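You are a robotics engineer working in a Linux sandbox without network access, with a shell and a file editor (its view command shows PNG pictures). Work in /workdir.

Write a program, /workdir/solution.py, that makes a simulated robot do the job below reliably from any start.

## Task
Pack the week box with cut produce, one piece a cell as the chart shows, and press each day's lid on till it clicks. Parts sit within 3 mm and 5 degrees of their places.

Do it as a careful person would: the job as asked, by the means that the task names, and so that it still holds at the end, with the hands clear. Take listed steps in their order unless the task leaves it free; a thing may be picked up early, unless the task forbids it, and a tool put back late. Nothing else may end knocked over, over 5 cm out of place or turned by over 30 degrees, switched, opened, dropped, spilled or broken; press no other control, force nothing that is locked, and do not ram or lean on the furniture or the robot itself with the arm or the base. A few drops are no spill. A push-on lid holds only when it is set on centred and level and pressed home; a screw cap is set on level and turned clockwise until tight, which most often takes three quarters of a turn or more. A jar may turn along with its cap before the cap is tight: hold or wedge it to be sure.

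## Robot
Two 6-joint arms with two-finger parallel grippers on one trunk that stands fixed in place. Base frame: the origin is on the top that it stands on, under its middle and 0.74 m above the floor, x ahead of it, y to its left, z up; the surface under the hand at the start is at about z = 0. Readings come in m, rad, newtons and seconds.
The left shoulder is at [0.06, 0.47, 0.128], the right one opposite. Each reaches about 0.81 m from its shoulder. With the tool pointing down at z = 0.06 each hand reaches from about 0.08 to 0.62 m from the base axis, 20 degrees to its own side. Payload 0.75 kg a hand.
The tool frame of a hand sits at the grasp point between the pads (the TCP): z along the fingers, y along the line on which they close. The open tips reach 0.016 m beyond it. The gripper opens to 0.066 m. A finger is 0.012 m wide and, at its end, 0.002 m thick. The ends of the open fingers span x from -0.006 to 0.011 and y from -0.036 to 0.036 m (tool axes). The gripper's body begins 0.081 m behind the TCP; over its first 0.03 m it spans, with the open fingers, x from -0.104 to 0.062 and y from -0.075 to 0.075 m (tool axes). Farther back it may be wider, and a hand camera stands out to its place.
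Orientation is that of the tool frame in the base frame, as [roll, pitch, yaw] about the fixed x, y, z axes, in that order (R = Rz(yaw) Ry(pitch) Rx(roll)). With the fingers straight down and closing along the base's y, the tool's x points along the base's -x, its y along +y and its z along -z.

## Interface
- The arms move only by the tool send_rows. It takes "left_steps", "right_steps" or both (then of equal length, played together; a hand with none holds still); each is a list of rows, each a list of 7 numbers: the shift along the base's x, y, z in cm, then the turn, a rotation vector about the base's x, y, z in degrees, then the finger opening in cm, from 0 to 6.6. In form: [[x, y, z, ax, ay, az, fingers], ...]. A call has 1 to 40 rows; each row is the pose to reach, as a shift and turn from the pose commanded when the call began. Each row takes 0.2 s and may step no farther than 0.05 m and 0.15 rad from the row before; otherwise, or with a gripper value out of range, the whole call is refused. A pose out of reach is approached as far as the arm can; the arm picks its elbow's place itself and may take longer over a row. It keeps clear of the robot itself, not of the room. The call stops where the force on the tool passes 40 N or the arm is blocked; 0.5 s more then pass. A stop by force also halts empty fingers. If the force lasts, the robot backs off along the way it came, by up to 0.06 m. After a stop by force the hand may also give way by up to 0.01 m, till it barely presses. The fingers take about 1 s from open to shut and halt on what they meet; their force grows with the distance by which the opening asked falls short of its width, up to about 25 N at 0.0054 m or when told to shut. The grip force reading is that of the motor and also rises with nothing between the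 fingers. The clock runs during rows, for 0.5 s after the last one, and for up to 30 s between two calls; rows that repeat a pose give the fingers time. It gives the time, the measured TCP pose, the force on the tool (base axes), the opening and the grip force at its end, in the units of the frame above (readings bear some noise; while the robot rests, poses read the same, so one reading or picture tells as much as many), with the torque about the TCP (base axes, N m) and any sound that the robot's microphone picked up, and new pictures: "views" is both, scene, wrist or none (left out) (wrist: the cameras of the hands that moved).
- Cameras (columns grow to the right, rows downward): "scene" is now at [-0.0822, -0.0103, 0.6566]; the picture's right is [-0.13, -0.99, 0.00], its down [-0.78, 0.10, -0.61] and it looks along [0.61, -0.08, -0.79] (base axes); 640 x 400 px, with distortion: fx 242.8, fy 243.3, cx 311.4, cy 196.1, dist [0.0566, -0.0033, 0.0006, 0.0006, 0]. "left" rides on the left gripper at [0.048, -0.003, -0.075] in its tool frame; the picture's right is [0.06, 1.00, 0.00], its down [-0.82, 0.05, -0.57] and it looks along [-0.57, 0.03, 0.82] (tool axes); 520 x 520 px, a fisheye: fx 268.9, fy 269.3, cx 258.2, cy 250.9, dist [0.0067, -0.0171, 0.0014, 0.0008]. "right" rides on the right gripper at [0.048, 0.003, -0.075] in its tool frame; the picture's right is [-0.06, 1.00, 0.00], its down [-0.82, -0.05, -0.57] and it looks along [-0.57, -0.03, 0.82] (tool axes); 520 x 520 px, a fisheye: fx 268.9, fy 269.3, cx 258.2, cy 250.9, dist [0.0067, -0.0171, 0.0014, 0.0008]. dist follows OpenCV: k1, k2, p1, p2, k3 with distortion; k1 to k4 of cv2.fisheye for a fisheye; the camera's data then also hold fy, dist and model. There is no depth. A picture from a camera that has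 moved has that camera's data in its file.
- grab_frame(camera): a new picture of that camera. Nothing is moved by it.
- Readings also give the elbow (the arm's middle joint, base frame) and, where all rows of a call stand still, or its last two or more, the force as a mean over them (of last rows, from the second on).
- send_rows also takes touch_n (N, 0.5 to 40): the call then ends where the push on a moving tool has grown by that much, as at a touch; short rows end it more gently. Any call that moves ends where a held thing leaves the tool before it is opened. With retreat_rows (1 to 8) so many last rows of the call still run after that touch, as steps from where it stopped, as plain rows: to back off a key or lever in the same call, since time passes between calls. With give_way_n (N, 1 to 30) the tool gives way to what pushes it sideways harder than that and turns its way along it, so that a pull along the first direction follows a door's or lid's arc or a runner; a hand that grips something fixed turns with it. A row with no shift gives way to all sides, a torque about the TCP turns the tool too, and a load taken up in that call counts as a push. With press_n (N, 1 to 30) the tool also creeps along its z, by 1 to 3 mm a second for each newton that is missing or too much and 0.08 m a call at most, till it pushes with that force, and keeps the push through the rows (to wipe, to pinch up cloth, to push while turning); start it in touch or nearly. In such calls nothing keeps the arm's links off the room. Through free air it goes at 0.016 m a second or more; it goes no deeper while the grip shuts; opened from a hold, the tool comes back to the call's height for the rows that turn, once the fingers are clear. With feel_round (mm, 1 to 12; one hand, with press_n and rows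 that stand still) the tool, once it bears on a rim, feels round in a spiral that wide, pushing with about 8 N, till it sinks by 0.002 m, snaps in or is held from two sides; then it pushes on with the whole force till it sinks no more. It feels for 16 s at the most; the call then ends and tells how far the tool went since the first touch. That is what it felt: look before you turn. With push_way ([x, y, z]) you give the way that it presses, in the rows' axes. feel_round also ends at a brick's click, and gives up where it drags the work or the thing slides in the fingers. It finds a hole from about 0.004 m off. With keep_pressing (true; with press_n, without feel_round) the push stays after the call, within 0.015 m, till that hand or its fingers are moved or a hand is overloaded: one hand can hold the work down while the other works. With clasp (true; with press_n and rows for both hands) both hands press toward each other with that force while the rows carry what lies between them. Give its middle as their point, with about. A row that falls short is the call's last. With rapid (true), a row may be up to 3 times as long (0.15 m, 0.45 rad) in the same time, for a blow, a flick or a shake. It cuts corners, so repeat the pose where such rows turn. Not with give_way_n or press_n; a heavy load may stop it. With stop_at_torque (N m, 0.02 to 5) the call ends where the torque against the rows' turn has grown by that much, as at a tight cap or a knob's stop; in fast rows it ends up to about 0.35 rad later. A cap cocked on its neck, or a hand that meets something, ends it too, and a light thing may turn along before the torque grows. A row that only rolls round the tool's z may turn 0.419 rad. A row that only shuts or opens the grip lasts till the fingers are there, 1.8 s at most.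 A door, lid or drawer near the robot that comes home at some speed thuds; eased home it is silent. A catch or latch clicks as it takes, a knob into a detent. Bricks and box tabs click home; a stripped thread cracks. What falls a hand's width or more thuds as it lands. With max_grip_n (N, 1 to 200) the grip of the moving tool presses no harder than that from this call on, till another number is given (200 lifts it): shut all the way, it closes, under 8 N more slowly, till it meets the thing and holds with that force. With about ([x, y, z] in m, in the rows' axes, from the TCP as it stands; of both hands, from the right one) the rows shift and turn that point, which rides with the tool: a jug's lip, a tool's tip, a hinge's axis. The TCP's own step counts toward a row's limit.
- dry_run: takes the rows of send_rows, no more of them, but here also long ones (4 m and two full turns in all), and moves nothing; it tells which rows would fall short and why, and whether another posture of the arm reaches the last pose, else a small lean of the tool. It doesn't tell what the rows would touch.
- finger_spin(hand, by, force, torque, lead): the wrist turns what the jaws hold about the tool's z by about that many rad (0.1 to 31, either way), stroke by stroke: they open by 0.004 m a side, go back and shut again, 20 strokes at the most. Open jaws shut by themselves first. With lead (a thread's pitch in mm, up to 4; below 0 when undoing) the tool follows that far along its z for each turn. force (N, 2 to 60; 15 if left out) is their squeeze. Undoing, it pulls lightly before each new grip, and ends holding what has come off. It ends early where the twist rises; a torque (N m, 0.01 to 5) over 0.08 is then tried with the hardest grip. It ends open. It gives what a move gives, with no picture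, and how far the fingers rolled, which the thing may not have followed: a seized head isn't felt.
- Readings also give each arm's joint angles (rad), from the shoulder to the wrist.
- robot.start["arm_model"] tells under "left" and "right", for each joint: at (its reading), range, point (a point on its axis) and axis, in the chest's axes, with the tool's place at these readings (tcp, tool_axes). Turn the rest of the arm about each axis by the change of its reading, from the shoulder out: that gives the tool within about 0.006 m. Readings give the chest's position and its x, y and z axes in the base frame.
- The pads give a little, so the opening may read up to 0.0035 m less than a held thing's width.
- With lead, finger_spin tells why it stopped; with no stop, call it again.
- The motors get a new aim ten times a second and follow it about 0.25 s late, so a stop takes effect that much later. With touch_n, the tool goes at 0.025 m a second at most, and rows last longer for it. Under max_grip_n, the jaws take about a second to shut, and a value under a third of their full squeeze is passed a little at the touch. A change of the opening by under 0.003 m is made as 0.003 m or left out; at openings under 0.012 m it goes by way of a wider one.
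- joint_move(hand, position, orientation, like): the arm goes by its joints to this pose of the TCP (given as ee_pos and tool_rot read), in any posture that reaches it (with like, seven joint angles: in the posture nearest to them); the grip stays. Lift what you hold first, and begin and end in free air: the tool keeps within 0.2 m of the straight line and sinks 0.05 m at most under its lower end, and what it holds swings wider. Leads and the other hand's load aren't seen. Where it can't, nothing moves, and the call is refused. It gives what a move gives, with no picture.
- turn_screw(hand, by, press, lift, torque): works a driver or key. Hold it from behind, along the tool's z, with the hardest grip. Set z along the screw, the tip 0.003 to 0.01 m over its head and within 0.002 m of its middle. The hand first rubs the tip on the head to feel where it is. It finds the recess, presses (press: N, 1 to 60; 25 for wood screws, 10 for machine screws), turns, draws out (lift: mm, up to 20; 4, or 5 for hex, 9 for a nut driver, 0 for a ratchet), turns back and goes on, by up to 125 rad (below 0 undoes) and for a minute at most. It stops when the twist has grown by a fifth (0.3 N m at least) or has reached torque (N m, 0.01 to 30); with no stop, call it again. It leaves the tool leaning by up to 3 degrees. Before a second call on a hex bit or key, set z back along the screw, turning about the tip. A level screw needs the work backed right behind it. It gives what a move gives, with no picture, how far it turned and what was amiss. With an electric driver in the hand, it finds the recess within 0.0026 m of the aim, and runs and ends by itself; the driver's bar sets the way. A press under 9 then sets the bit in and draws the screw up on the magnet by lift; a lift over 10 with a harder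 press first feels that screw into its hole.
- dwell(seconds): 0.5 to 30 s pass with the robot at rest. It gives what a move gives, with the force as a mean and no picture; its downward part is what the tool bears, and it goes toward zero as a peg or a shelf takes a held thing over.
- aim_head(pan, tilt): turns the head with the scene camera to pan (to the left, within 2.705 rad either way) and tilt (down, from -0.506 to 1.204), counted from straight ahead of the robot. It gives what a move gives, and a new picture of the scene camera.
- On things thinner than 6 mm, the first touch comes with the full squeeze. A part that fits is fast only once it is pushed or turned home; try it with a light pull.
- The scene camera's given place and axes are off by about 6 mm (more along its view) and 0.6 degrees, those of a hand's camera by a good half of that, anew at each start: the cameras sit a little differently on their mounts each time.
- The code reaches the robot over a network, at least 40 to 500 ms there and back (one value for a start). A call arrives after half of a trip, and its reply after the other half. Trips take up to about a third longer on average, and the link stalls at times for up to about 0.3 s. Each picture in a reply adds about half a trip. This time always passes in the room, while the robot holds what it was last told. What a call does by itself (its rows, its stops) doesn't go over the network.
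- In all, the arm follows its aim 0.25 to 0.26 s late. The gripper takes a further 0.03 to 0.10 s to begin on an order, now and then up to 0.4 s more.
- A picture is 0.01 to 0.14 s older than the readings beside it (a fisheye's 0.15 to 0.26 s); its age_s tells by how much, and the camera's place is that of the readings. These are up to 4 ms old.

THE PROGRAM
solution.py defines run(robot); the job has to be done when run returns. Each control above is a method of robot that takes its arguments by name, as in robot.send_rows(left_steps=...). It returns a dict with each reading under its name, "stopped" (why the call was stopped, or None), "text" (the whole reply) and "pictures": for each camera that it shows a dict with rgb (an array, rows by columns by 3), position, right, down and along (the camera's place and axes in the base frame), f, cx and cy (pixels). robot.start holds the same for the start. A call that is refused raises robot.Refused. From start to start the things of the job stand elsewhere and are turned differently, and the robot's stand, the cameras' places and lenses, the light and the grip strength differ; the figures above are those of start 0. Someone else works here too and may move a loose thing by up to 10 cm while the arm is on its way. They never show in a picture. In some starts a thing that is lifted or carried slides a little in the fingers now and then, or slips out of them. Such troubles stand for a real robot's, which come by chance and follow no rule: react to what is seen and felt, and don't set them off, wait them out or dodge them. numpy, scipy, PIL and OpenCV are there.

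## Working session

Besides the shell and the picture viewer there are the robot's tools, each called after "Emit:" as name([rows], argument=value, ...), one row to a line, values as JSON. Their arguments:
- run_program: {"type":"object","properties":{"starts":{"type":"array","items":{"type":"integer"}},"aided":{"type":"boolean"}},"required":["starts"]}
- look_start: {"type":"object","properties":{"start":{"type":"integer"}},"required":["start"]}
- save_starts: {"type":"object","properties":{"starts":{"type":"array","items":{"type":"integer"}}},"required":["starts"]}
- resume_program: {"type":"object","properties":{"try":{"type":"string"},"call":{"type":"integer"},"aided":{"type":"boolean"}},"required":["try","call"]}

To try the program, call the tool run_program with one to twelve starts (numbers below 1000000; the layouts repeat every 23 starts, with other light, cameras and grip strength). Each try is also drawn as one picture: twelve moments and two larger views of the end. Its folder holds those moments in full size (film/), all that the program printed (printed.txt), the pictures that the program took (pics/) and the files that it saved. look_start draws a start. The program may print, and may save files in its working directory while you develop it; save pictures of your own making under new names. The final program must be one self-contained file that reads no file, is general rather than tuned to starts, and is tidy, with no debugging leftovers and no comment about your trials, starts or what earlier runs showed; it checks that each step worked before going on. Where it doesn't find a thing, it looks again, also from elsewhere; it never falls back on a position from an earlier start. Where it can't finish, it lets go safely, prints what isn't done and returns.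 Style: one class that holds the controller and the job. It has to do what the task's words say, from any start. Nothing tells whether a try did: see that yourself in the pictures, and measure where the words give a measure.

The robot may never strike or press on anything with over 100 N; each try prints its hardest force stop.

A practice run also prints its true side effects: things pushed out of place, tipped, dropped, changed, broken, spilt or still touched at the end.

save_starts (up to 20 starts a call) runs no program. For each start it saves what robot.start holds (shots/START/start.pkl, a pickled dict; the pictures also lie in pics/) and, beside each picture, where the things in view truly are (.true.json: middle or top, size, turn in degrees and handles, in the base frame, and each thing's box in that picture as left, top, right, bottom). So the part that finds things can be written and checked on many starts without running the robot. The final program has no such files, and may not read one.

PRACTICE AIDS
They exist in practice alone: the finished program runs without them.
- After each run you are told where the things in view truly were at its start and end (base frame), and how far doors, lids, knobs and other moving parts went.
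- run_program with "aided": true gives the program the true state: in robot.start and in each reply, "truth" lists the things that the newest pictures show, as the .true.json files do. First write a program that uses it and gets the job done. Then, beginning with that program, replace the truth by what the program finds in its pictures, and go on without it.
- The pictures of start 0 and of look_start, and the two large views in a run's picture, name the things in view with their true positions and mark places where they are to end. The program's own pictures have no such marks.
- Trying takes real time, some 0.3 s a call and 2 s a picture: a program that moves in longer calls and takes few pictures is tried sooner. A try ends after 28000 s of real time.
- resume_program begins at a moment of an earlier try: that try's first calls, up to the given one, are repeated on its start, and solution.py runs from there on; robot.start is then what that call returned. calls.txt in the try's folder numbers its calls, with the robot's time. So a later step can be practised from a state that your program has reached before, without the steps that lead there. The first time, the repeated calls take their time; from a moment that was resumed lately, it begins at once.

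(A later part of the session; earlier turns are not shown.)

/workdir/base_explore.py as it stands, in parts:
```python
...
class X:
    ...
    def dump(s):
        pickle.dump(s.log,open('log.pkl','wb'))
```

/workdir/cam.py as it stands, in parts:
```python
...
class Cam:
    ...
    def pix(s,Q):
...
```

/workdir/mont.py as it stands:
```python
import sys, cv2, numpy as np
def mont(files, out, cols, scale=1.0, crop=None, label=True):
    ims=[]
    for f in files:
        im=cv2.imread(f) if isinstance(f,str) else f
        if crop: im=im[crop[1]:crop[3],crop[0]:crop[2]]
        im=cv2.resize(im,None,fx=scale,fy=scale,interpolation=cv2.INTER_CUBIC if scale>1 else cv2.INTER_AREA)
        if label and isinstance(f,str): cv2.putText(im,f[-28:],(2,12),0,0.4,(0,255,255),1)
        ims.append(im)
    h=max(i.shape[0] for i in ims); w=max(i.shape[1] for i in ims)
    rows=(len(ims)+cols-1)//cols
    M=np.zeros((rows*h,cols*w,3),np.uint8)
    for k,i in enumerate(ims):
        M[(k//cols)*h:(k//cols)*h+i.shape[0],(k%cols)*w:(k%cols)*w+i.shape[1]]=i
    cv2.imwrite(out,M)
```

View /workdir/v/a.png

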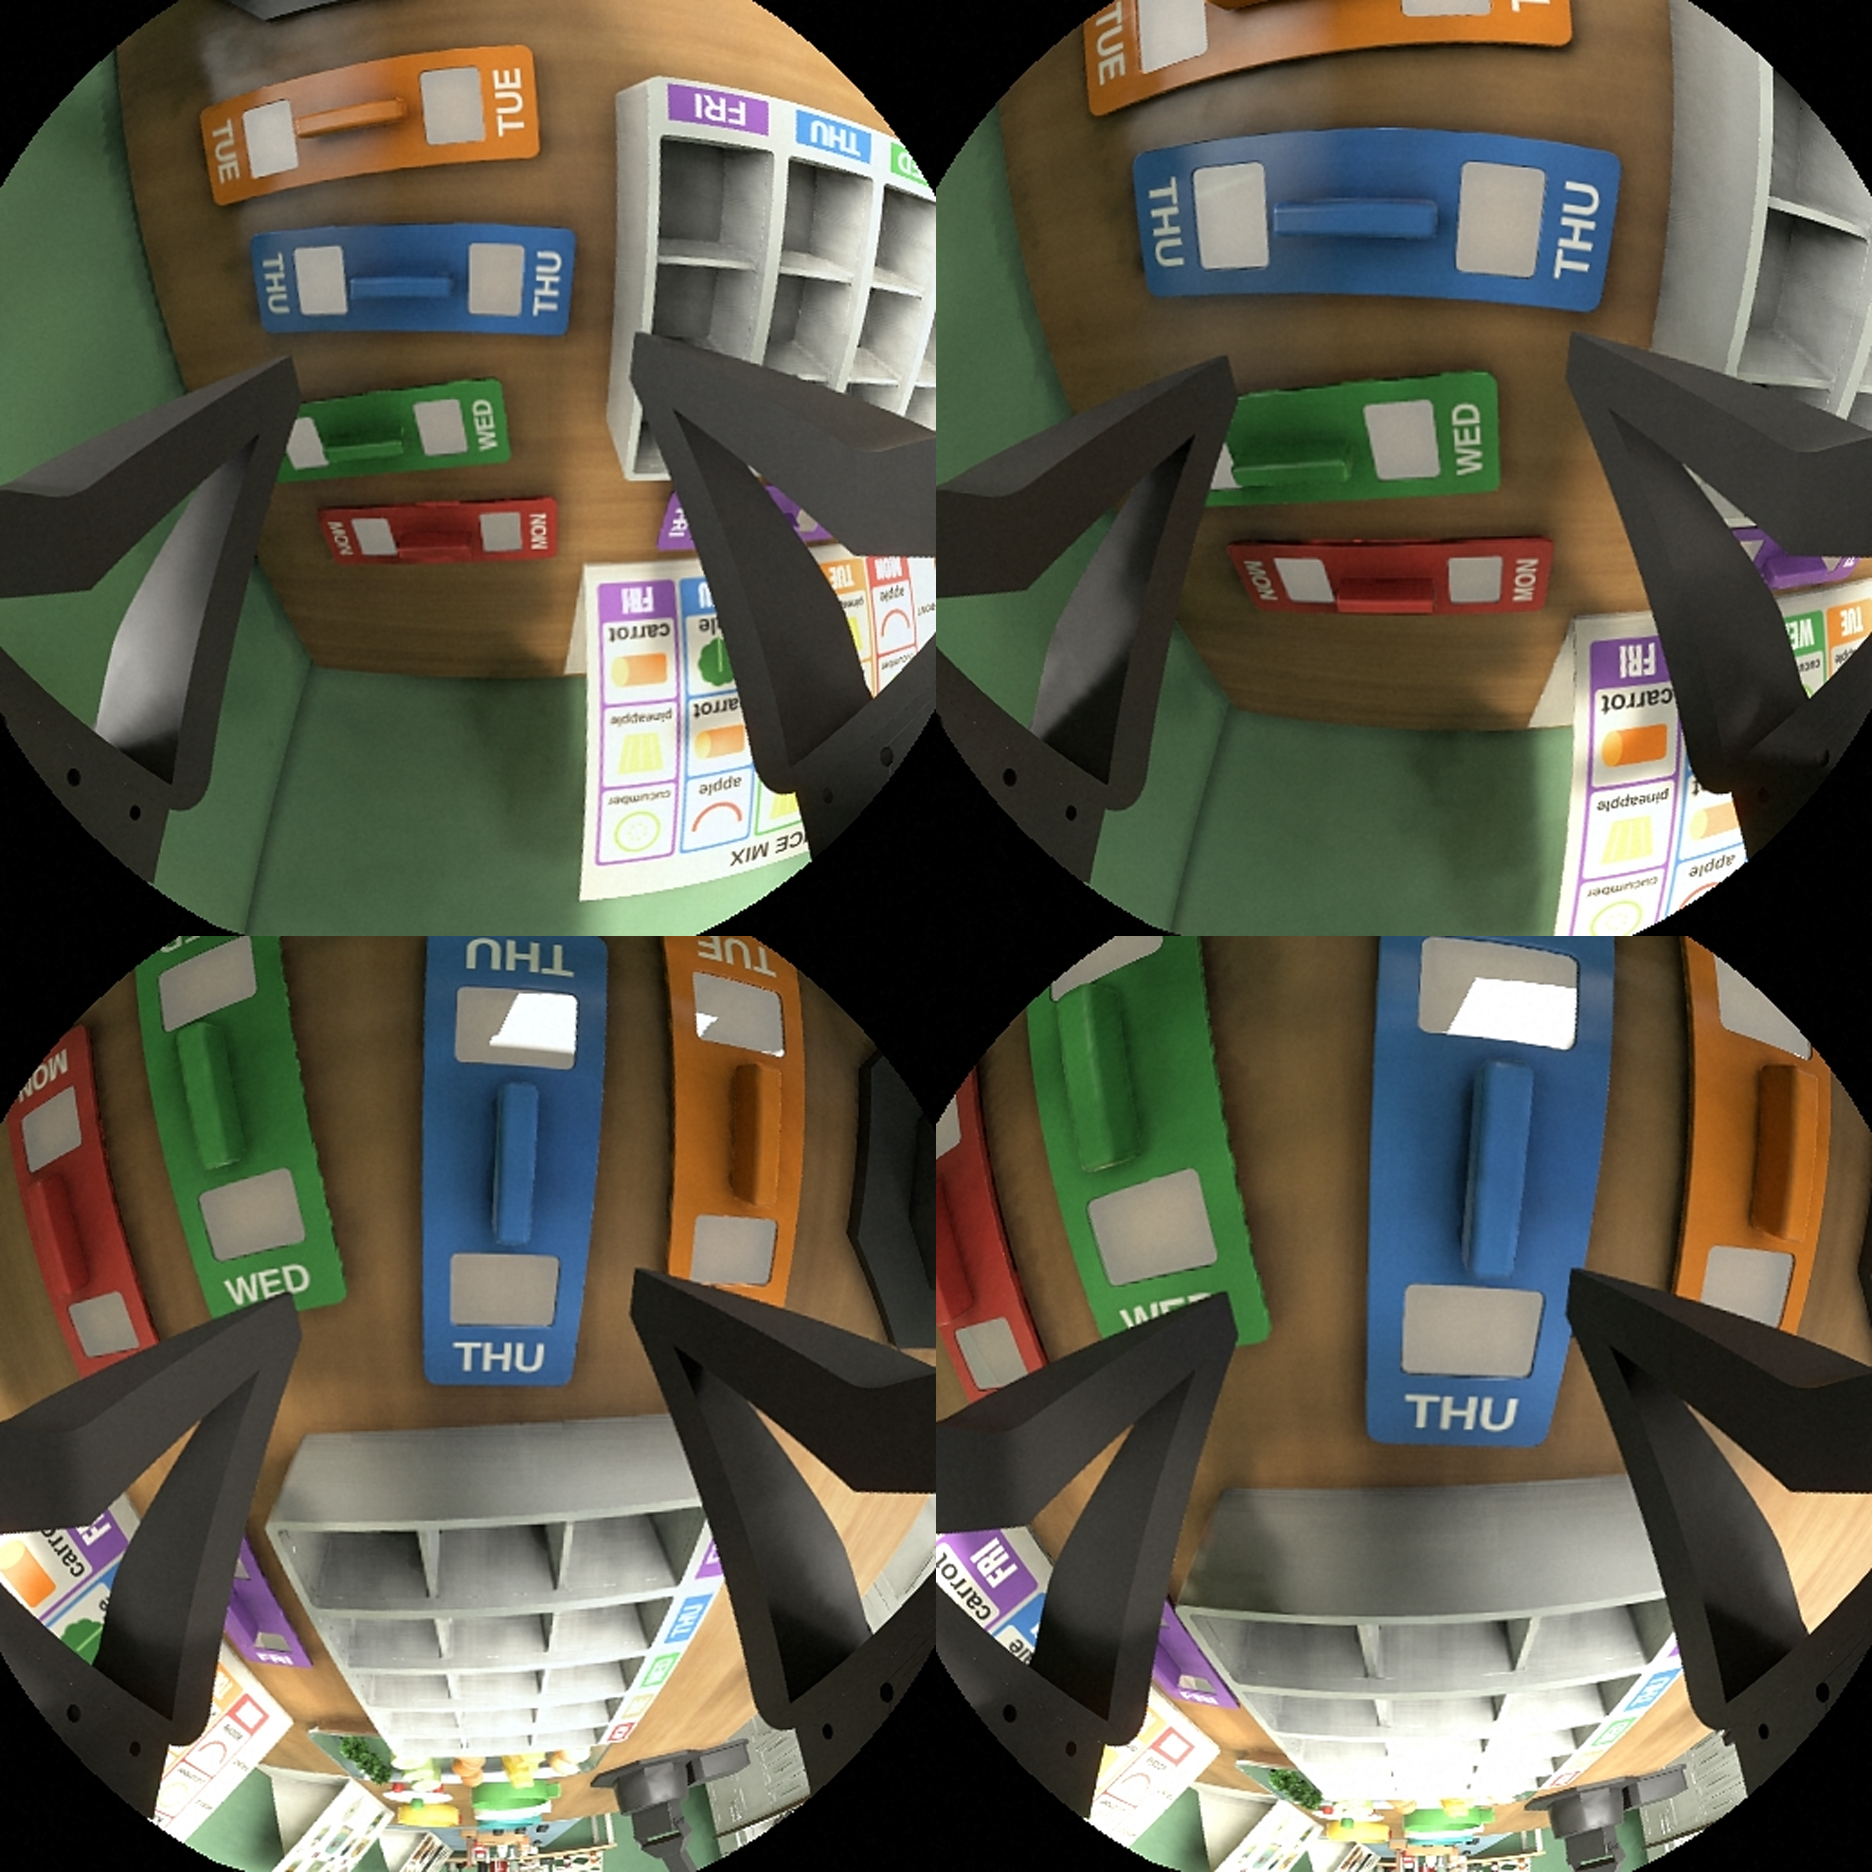

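View /workdir/v/b.png

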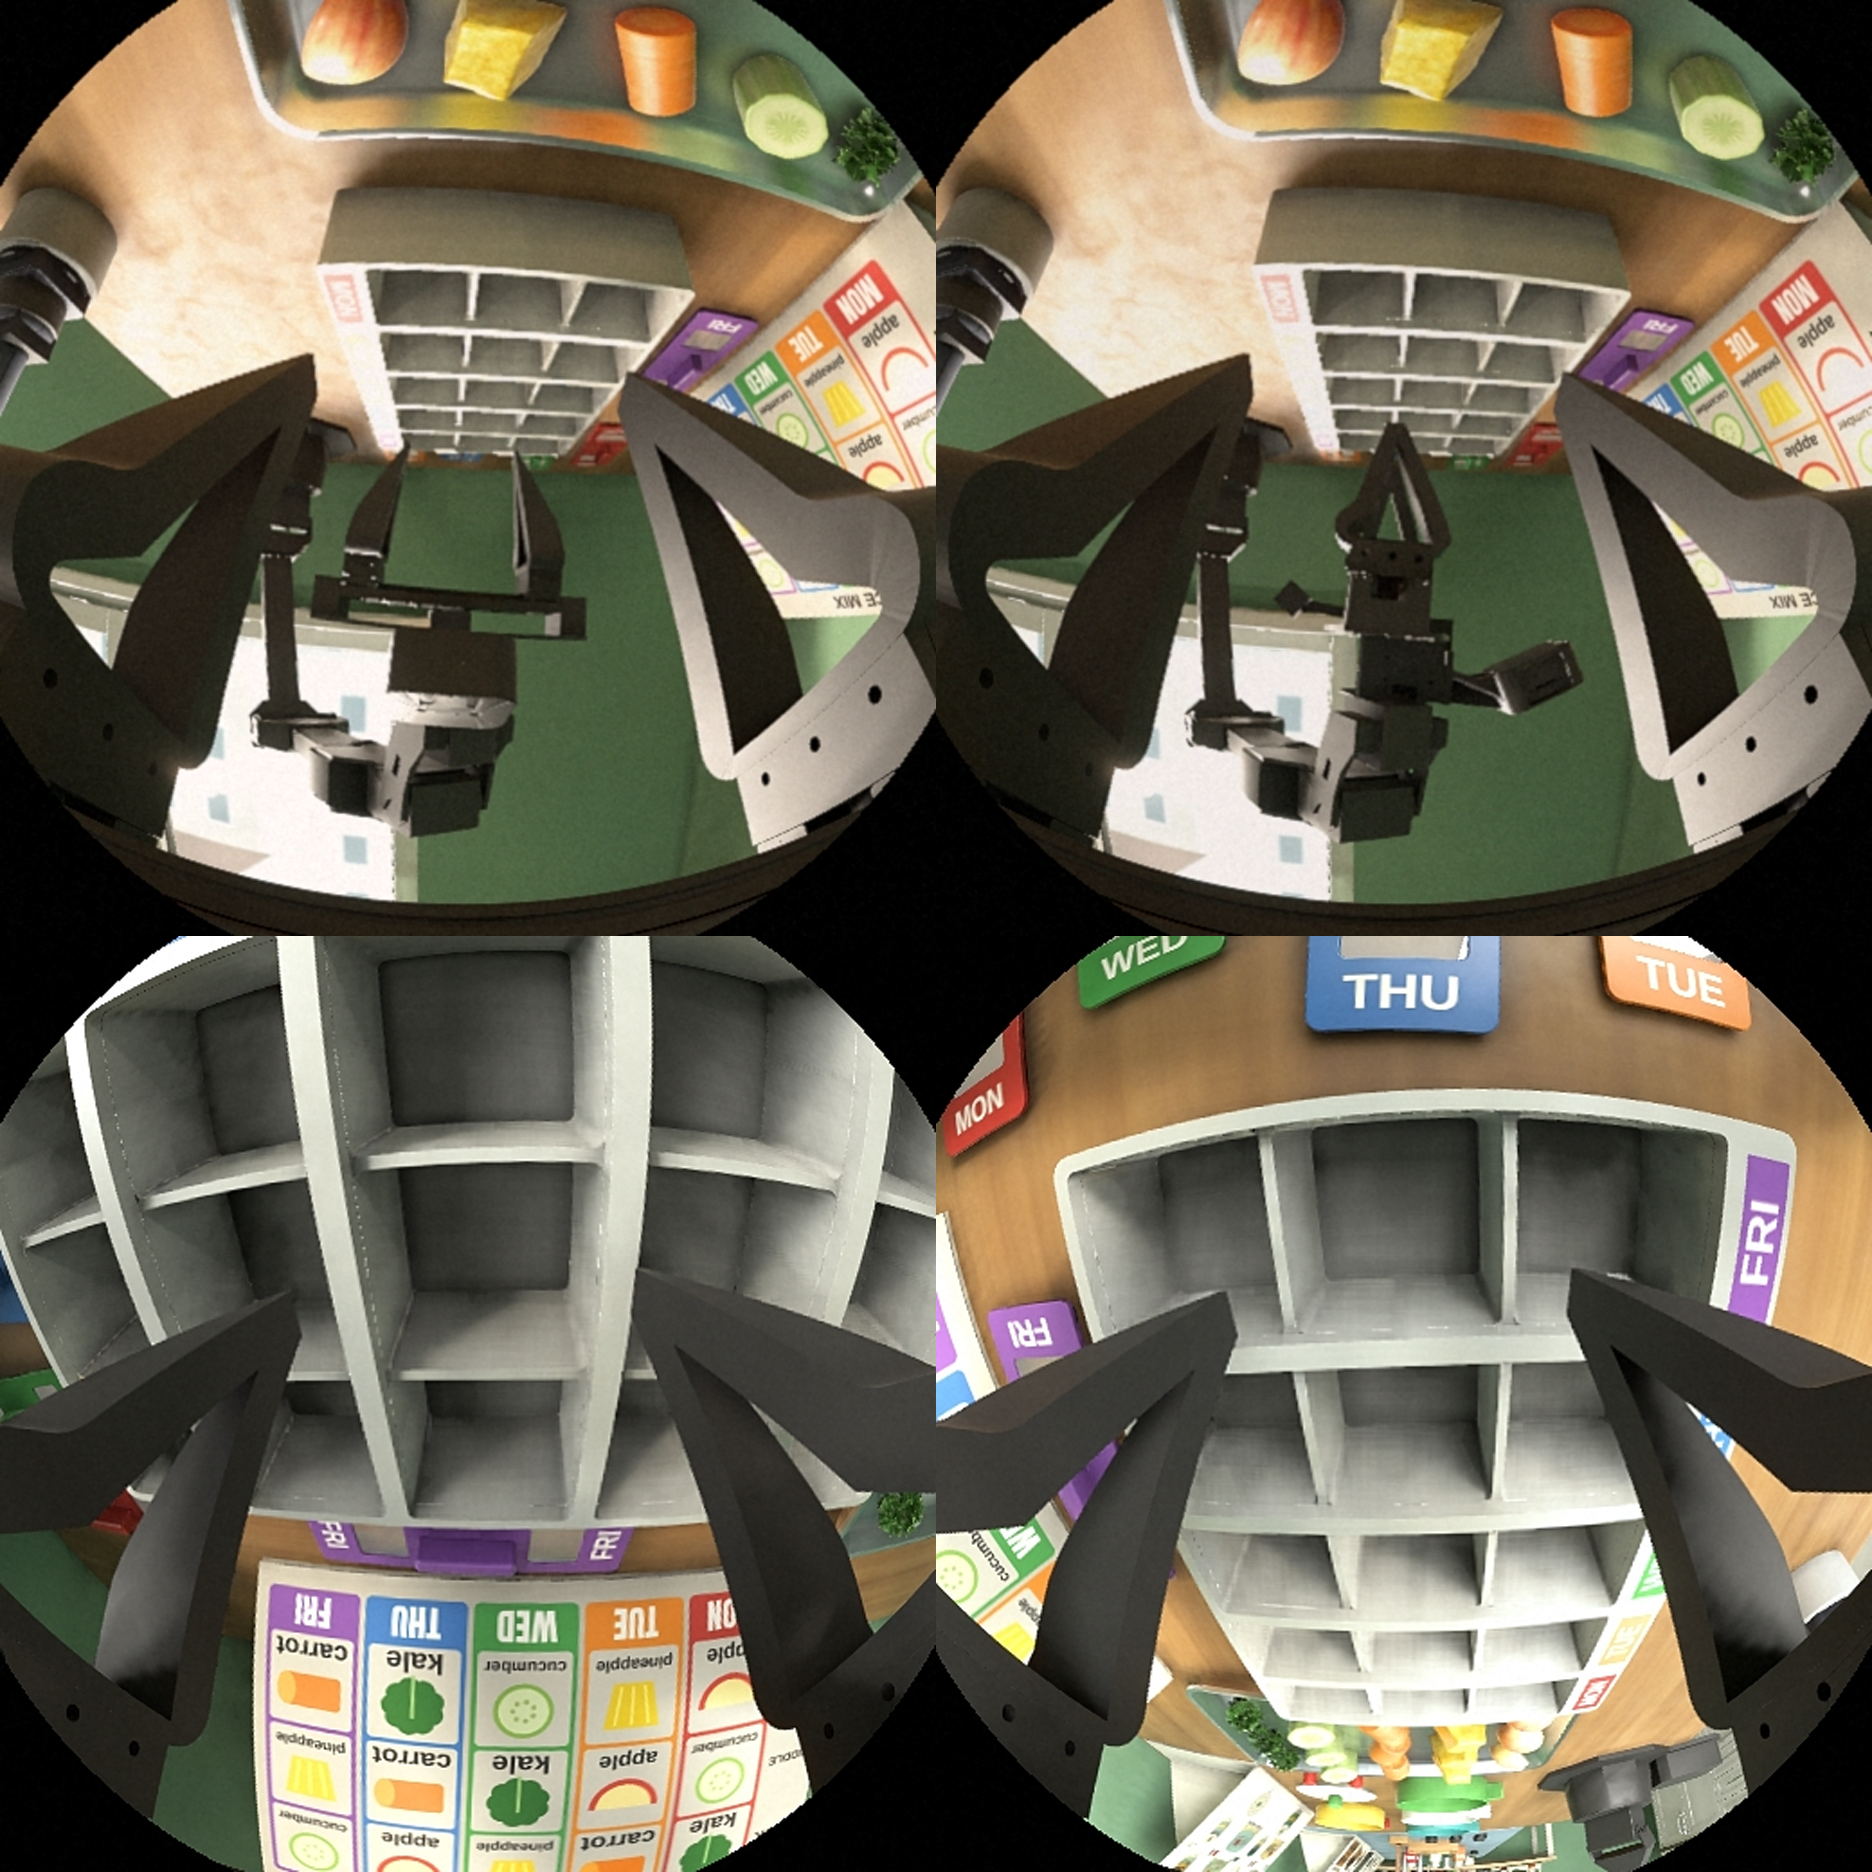

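```bash
cd /workdir; cat > fit0.py <<'E'
from cam import *
from scipy.ndimage import map_coordinates
def seg(a,b,out,step,tag):
    a=np.array(a,float);b=np.array(b,float); n=max(2,int(np.linalg.norm(b-a)/step)+1)
    P=a+(b-a)*np.linspace(0,1,n)[:,None]
    return P,np.tile(out,(n,1)).astype(float),np.tile((b-a)/np.linalg.norm(b-a),(n,1)),[tag]*n
def rect(x0,x1,y0,y1,z,sg,m,step,tag):
    return [seg((x0,y0+m,z),(x0,y1-m,z),(-sg,0,0),step,tag+'x0'),seg((x1,y0+m,z),(x1,y1-m,z),(sg,0,0),step,tag+'x1'),
            seg((x0+m,y0,z),(x1-m,y0,z),(0,-sg,0),step,tag+'y0'),seg((x0+m,y1,z),(x1-m,y1,z),(0,sg,0),step,tag+'y1')]
G=dict(x0=-.077,x1=.101,w=.029,p=.066,dz=.052,dt=.0012,dx=.030,lx0=-.0995,lx1=-.0835,lw=.025)
def boxmodel(G=G,step=.004):
    S=rect(-.106,.106,-.166,.166,.06,1,.006,step,'o')
    for d in range(5):
        y=(2-d)*G['p']
        S+=rect(G['x0'],G['x1'],y-G['w'],y+G['w'],.06,-1,.004,step,f'c{d}')
        S+=rect(G['lx0'],G['lx1'],y-G['lw'],y+G['lw'],.06,-1,.002,step,f'l{d}')
        for j,sx in enumerate((-1,1)):
            x=(G['x0']+G['x1'])/2+sx*G['dx']
            for e in (-1,1): S.append(seg((x+e*G['dt'],y-.02,G['dz']),(x+e*G['dt'],y+.02,G['dz']),(e,0,0),step,f'd{d}{j}{e}'))
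    return [np.concatenate([s[i] for s in S]) for i in range(4)]
def valid_mask(c):
    h,w=c.rgb.shape[:2]; yy,xx=np.mgrid[:h,:w]
    m=np.ones((h,w),np.uint8)
    if c.fish: m=(np.hypot(xx-c.c[0],yy-c.c[1])<272).astype(np.uint8)
    m[:3]=0;m[-3:]=0;m[:,:3]=0;m[:,-3:]=0
    return m
def white(c): return np.log(c.rgb.min(2).astype(np.float32)+40)
def samp(I,uv): 
    uv=uv.astype(np.float32); return cv2.remap(I,uv[...,0],uv[...,1],cv2.INTER_LINEAR,borderMode=cv2.BORDER_REPLICATE)
def fit(c,R,t,model,mask,spans=(12,8,5,3,2,1.5,1.5),I=None):
    # R,t: object->camera
    P,N,Tn,tags=model
    I=cv2.GaussianBlur(white(c) if I is None else I,(0,0),.7)
    for sp in spans:
        Q=P@R.T+t; uv=c.pix(Q)
        tg=c.pix(Q+1e-4*Tn@R.T)-uv; n=np.c_[tg[:,1],-tg[:,0]]; n/=np.linalg.norm(n,axis=1,keepdims=True)+1e-12
        n*=np.sign(((c.pix(Q+1e-4*N@R.T)-uv)*n).sum(1))[:,None]
        s=np.arange(-np.ceil(sp*2.5)-1,np.ceil(sp*2.5)+1.01,.5)
        pts=uv[:,None]+s[None,:,None]*n[:,None]
        pr=samp(I,pts); g=pr[:,:-2]-pr[:,2:]; s=s[1:-1]
        ok=samp(mask,uv[:,None])[:,0]>0
        sc=np.minimum(g,.15)*np.exp(-.5*(s/sp)**2)
        pk=np.zeros_like(g,bool); pk[:,1:-1]=(g[:,1:-1]>=g[:,:-2])&(g[:,1:-1]>g[:,2:])
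        k=np.clip(np.argmax(sc*pk,1),1,len(s)-2); i=np.arange(len(k))
        a,b,d=g[i,k-1],g[i,k],g[i,k+1]
        off=s[k]+.5*np.clip(.5*(a-d)/np.minimum(a-2*b+d,-1e-6),-1,1)
        w0=ok*pk[i,k]*np.clip((b-.015)/.06,0,1)
        J=np.zeros((len(P),6))
        for j in range(3):
            e=np.eye(3)[j]*1e-5
            J[:,j]=((c.pix(Q+np.cross(e,Q))-uv)*n).sum(1)/1e-5; J[:,3+j]=((c.pix(Q+e)-uv)*n).sum(1)/1e-5
        x=np.zeros(6)
        for it in range(8):
            r=off-J@x; w=w0/(1+(r/(sp*(.6 if it<4 else .3)))**2)**2
            H=J.T@(J*w[:,None])+np.diag([300]*3+[3000]*3); x=np.linalg.solve(H,J.T@(w*off))
        dR=Rot.from_rotvec(x[:3]).as_matrix(); R=dR@R; t=dR@t+x[3:]
    r=off-J@x
    return R,t,dict(uv=uv,n=n,r=r,w=w,ok=ok,off=off,J=J,Q=Q,score=(w0*(abs(r)<1)).sum()/max(ok.sum(),1))
def rz(a): return Rot.from_euler('z',a).as_matrix()
def coarse(c,R,t,model,mask,rng=.04):
    P,N,Tn,tags=model; I=cv2.GaussianBlur(white(c),(0,0),2.0); P=P[::2];N=N[::2]
    out=[]
    for a in np.radians([-4,-2,0,2,4]):
      for dx in np.arange(-rng,rng+1e-9,.004):
        dy=np.arange(-rng,rng+1e-9,.004)
        Pw=(P@rz(a).T)[None]+np.c_[np.full_like(dy,dx),dy,0*dy][:,None]
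        u0=c.pix((Pw-.003*N)@R.T+t);u1=c.pix((Pw+.003*N)@R.T+t)
        sc=(np.clip(samp(I,u0)-samp(I,u1),-.25,.25)*samp(mask,u0)*samp(mask,u1)).sum(1)
        k=sc.argmax(); out.append((sc[k],a,dx,dy[k]))
    _,a,dx,dy=max(out)
    return R@rz(a),t+R@[dx,dy,0]
def draw(c,info):
    im=cv2.resize(c.rgb[...,::-1],None,fx=2,fy=2,interpolation=cv2.INTER_CUBIC)
    for p,w,o in zip(info['uv'],info['w'],info['ok']):
        if o: cv2.circle(im,tuple(np.int32(np.round((p+.25)*2*16))),16,(0,200,0) if w>.2 else (0,0,255),-1,cv2.LINE_AA,4)
    return im
E
cat > t1.py <<'E'
from fit0 import *
from mont import mont
L=pickle.load(open('runs/004_start3/log.pkl','rb'))
Rb=rz(np.radians(1)); tb=np.array([.329,-.162,0]); M=boxmodel(); ims=[]; res=[]
for k,(tag,r) in enumerate(L):
    for h in ('left','right'):
        if h not in r['pictures'] or tag=='profile': continue
        c=Cam(r['pictures'][h]); m=valid_mask(c)
        R=c.R.T@Rb; t=c.R.T@(tb-c.pos)
        R,t=coarse(c,R,t,M,m); R,t,info=fit(c,R,t,M,m)
        Rc=Rb@R.T; pc=tb-Rc@t
        Rt=Rot.from_euler('xyz',r[h+'_tool_rot']).as_matrix(); pt=np.array(r[h+'_ee_pos'])
        dR=Rc@c.R.T; ptt=pc+dR@(pt-c.pos)
        print(k,h,tag.ljust(24),'%.2f'%info['score'],'dTCP',((ptt-pt)*1000).round(1),'drot',np.degrees(Rot.from_matrix(dR).as_rotvec()).round(2),'tool',np.degrees(Rt.T@Rot.from_matrix(dR).as_rotvec()).round(2), (Rt.T@(c.pos-pt)*1000).round(1))
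        ims.append(draw(c,info)); res.append((k,h,R,t,info))
pickle.dump(res,open('res1.pkl','wb'))
mont([ims[i] for i in (2,4,11,15)],'v/a.png',2,.9)
E
python3 t1.py
```

```text
0 left start                    0.71 dTCP [ 4.3 -3.8 -4.9] drot [ 1.5  -2.26  2.44] tool [-1.49 -2.21 -2.49] [ 48.   -1.7 -73.9]
0 right start                    0.64 dTCP [ 17.3  -1.8 -10.8] drot [-4.19 -2.56 -0.55] tool [ 4.2  -2.54  0.63] [ 47.6   3.1 -75.2]
4 right R 0 0 0.22 0 0           0.63 dTCP [ 14.6  -1.7 -10.2] drot [-4.23 -2.92 -0.32] tool [ 4.23 -2.9   0.38] [ 47.6   3.1 -75.1]
5 right R 0 0 0.15 0 0           0.57 dTCP [ 14.1  -2.  -10.1] drot [-4.1  -2.84  0.59] tool [ 4.08 -2.87 -0.62] [ 47.4   3.1 -75.2]
6 right R 0 0 0.1 0 0            0.51 dTCP [ 13.5  -1.9 -10.1] drot [-3.98 -2.82  1.3 ] tool [ 3.97 -2.83 -1.3 ] [ 47.5   2.9 -75. ]
7 right R 0 0 0.15 0 0           0.55 dTCP [ 13.8  -2.1 -10.4] drot [-4.11 -2.93  0.82] tool [ 4.13 -2.94 -0.69] [ 47.4   3.  -75. ]
8 right R 0 -0.1 0.15 0 0        0.56 dTCP [14.4 -3.3 -9.6] drot [-4.43 -2.04  0.86] tool [ 4.43 -2.02 -0.91] [ 47.5   3.1 -75.1]
9 right R 0 0.1 0.15 0 0         0.61 dTCP [ 13.   -0.6 -11.1] drot [-3.83 -3.46 -0.06] tool [ 3.85 -3.45 -0.  ] [ 47.5   2.9 -75.3]
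10 right R -0.06 0.1 0.15 30 0    0.55 dTCP [ 14.3   1.9 -11.6] drot [-3.44 -3.49  0.24] tool [ 4.73 -1.31 -0.12] [ 47.6   2.9 -75. ]
11 right R 0 0 0.15 60 0          0.54 dTCP [ 10.7   3.5 -11. ] drot [-3.92 -2.37  0.68] tool [ 4.01  2.23 -0.64] [ 47.7   2.7 -75.3]
12 right R 0 0 0.15 90 0          0.47 dTCP [  6.6   4.2 -11.1] drot [-3.93 -2.54  0.64] tool [ 2.57  3.93 -0.58] [ 47.6   2.5 -75.1]
13 right R 0 0 0.15 90 15         0.47 dTCP [  4.1   6.  -13.6] drot [-3.73 -1.62  1.38] tool [ 1.16  3.74 -1.76] [ 47.5   2.5 -75. ]
14 right R 0 0 0.15 90 -15        0.55 dTCP [ 8.7  3.4 -8.9] drot [-3.73 -3.32  0.25] tool [3.28 3.74 0.54] [ 47.7   2.6 -75.1]
15 right R 0 -0.12 0.11 90 0      0.19 dTCP [ 7.3  0.8 -3.2] drot [-0.83  1.69  1.36] tool [-1.67  0.85 -1.38] [ 47.8   2.2 -75.1]
16 right R 0.06 0.12 0.11 90 15   0.25 dTCP [-0.9  7.7 -7.6] drot [-7.31 -0.08  1.81] tool [-0.39  7.3  -1.81] [ 47.8   2.5 -75. ]
17 right R -0.06 0.12 0.11 90 15  0.42 dTCP [  4.7   6.7 -14.8] drot [-1.71 -2.96  1.28] tool [ 2.55  1.72 -1.96] [ 47.4   2.5 -75.3]
18 right R 0 0.0 0.11 90 15       0.14 dTCP [  5.5   0.9 -10.9] drot [ 4.22 -0.2   1.99] tool [-0.38 -4.22 -1.96] [ 47.5   2.6 -75. ]
19 right R 0 0 0.25 90 15         0.61 dTCP [  6.9   5.6 -14.8] drot [-3.76 -1.48  0.03] tool [ 1.41  3.77 -0.37] [ 47.7   2.6 -75.1]
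20 right R 0 0 0.25 45 0          0.66 dTCP [ 12.5   4.1 -10.2] drot [-4.01 -2.72 -0.88] tool [4.76 0.97 0.84] [ 47.5   2.4 -75.2]
21 right R 0 0 0.25 0 -15         0.60 dTCP [ 11.2  -0.9 -13.5] drot [-4.98 -2.47 -0.83] tool [ 4.61 -2.45  2.08] [ 47.6   3.1 -75.1]
22 right R 0 0 0.25 0 15          0.79 dTCP [17.1  0.2 -5.8] drot [-3.35 -3.18 -0.69] tool [ 3.44 -3.16 -0.14] [ 47.4   3.  -75.2]
23 right R 0.05 0 0.15 -45 0      0.67 dTCP [ 11.3  -6.  -10.2] drot [-4.75 -2.9   0.39] tool [ 1.26 -5.42 -0.38] [ 48.    3.  -75.2]
24 right R 0 0 0.15 -90 0         0.62 dTCP [  7.8  -8.2 -10.9] drot [-4.82 -3.02  0.66] tool [-3.03 -4.82 -0.58] [ 48.1   3.  -75.3]
25 right R 0 0 0.2 -30 0          0.63 dTCP [ 13.4  -5.4 -10.6] drot [-4.39 -2.76 -0.07] tool [ 2.38 -4.6   0.2 ] [ 48.    3.2 -75.2]
26 right grip 4                   0.58 dTCP [ 13.1  -5.3 -10.5] drot [-4.42 -2.81 -0.06] tool [ 2.4  -4.65  0.18] [ 47.8   3.3 -75.1]
27 right grip 2                   0.54 dTCP [ 13.5  -5.2 -11.1] drot [-4.37 -2.6  -0.06] tool [ 2.47 -4.45  0.19] [ 47.8   3.  -75.4]
28 right grip 0                   0.49 dTCP [ 13.4  -5.1 -11. ] drot [-4.41 -2.96  0.15] tool [ 2.33 -4.78 -0.04] [ 47.9   3.3 -75.2]
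29 right grip 6.6                 0.64 dTCP [ 13.2  -5.2 -10.6] drot [-4.4  -2.78 -0.1 ] tool [ 2.41 -4.61  0.21] [ 47.6   3.2 -75.2]
30 right lids                     0.34 dTCP [ 14.4  60.2 -10.1] drot [-4.76 -0.04  0.46] tool [ 4.76 -0.02 -0.42] [ 47.6   3.1 -75.3]
31 right lids                     0.16 dTCP [15.8 52.1 13.2] drot [-7.8   2.17  2.85] tool [ 7.8   2.17 -2.85] [ 47.6   2.7 -75.1]
32 right lids                     0.24 dTCP [-13.   -1.7 -26.9] drot [ 2.12 -2.19 -3.33] tool [ 2.23 -2.16  3.28] [ 47.9   2.1 -75.1]
33 right lids                     0.18 dTCP [-27.3  57.7 -11.1] drot [ 0.42 -2.83 -3.24] tool [ 2.85 -0.4   3.23] [ 47.7   2.5 -75. ]
34 right lids                     0.54 dTCP [14.7 -1.6 -9.2] drot [-4.51 -1.71 -0.29] tool [4.38 1.99 0.4 ] [ 47.4   2.9 -75.1]
35 left L 0.33 0.17 0.22 0 0     0.83 dTCP [ 5.6 -3.1 -7.7] drot [ 1.49 -1.85  1.47] tool [-1.5  -1.84 -1.47] [ 48.   -1.6 -74. ]
36 left L 0.33 0.17 0.22 -45 0   0.25 dTCP [ 3.4 -3.8 -7.2] drot [ 1.74 -2.18  1.68] tool [-2.76 -0.35 -1.7 ] [ 49.   -2.3 -73.9]
37 left L 0.33 0.17 0.22 -90 0   0.48 dTCP [-59.9  -4.   -0.9] drot [ 2.5  -2.2   1.95] tool [-2.21  2.48 -1.97] [ 49.2  -3.1 -74.1]
38 left L 0.33 0.17 0.12 -90 0   0.64 dTCP [-0.3 -3.5 -2.8] drot [ 2.23 -2.42  1.28] tool [-2.42  2.24 -1.25] [ 49.4  -3.1 -73.9]
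39 left L 0.33 0.05 0.15 -90 10  0.60 dTCP [-0.9 -3.  -5.5] drot [ 1.9  -2.45  1.61] tool [-2.68  1.89 -1.2 ] [ 49.3  -3.  -74.3]
40 left L 0.33 -0.02 0.12 -90 15 0.57 dTCP [-0.8 -2.3 -5. ] drot [ 1.93 -2.3   1.65] tool [-2.65  1.92 -1.02] [ 49.6  -2.9 -74.2]
41 left L 0.27 -0.02 0.12 -60 15 0.55 dTCP [-1.7 -3.9 -3.4] drot [ 1.24 -2.44  1.04] tool [-2.91 -0.12 -0.33] [ 49.2  -2.3 -74.2]
42 left L 0.25 0.1 0.08 -90 0    0.55 dTCP [ 2.  -2.9 -3.3] drot [ 1.72 -2.64  0.82] tool [-2.66  1.69 -0.81] [ 49.2  -3.1 -74.1]
43 left L 0.35 0.17 0.08 -90 0   0.22 dTCP [ 14.9 -74.  -16. ] drot [-1.39 -1.02 -2.25] tool [-1.02 -1.37  2.26] [ 49.3  -2.9 -73.6]
44 left L 0.47 0.17 0.08 -90 0   0.29 dTCP [-15.6 -51.9 -37.8] drot [-1.74  2.77  3.24] tool [ 2.75 -1.73 -3.26] [ 49.1  -2.9 -74. ]
45 left L 0.33 0.17 0.25 -90 0   0.52 dTCP [-59.9  -5.8  -6.6] drot [ 1.86 -2.22  2.19] tool [-2.18  1.83 -2.25] [ 49.1  -2.8 -73.6]
46 left grip 4                   0.47 dTCP [-59.4  -6.   -6. ] drot [ 2.06 -2.16  2.14] tool [-2.11  2.04 -2.2 ] [ 49.1  -3.1 -73.8]
47 left grip 2                   0.44 dTCP [-61.9  -3.2   3. ] drot [ 2.82 -2.51  2.33] tool [-2.46  2.81 -2.39] [ 49.1  -3.1 -73.8]
48 left grip 0                   0.21 dTCP [-56.1  22.1  54.6] drot [ 6.35 -1.39  1.56] tool [-1.36  6.34 -1.62] [ 49.   -2.8 -73.9]
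49 left grip 6.6                 0.69 dTCP [-1.6 -4.4 -3.4] drot [ 2.3  -2.77  2.35] tool [-2.74  2.29 -2.4 ] [ 49.2  -3.1 -73.9]
```

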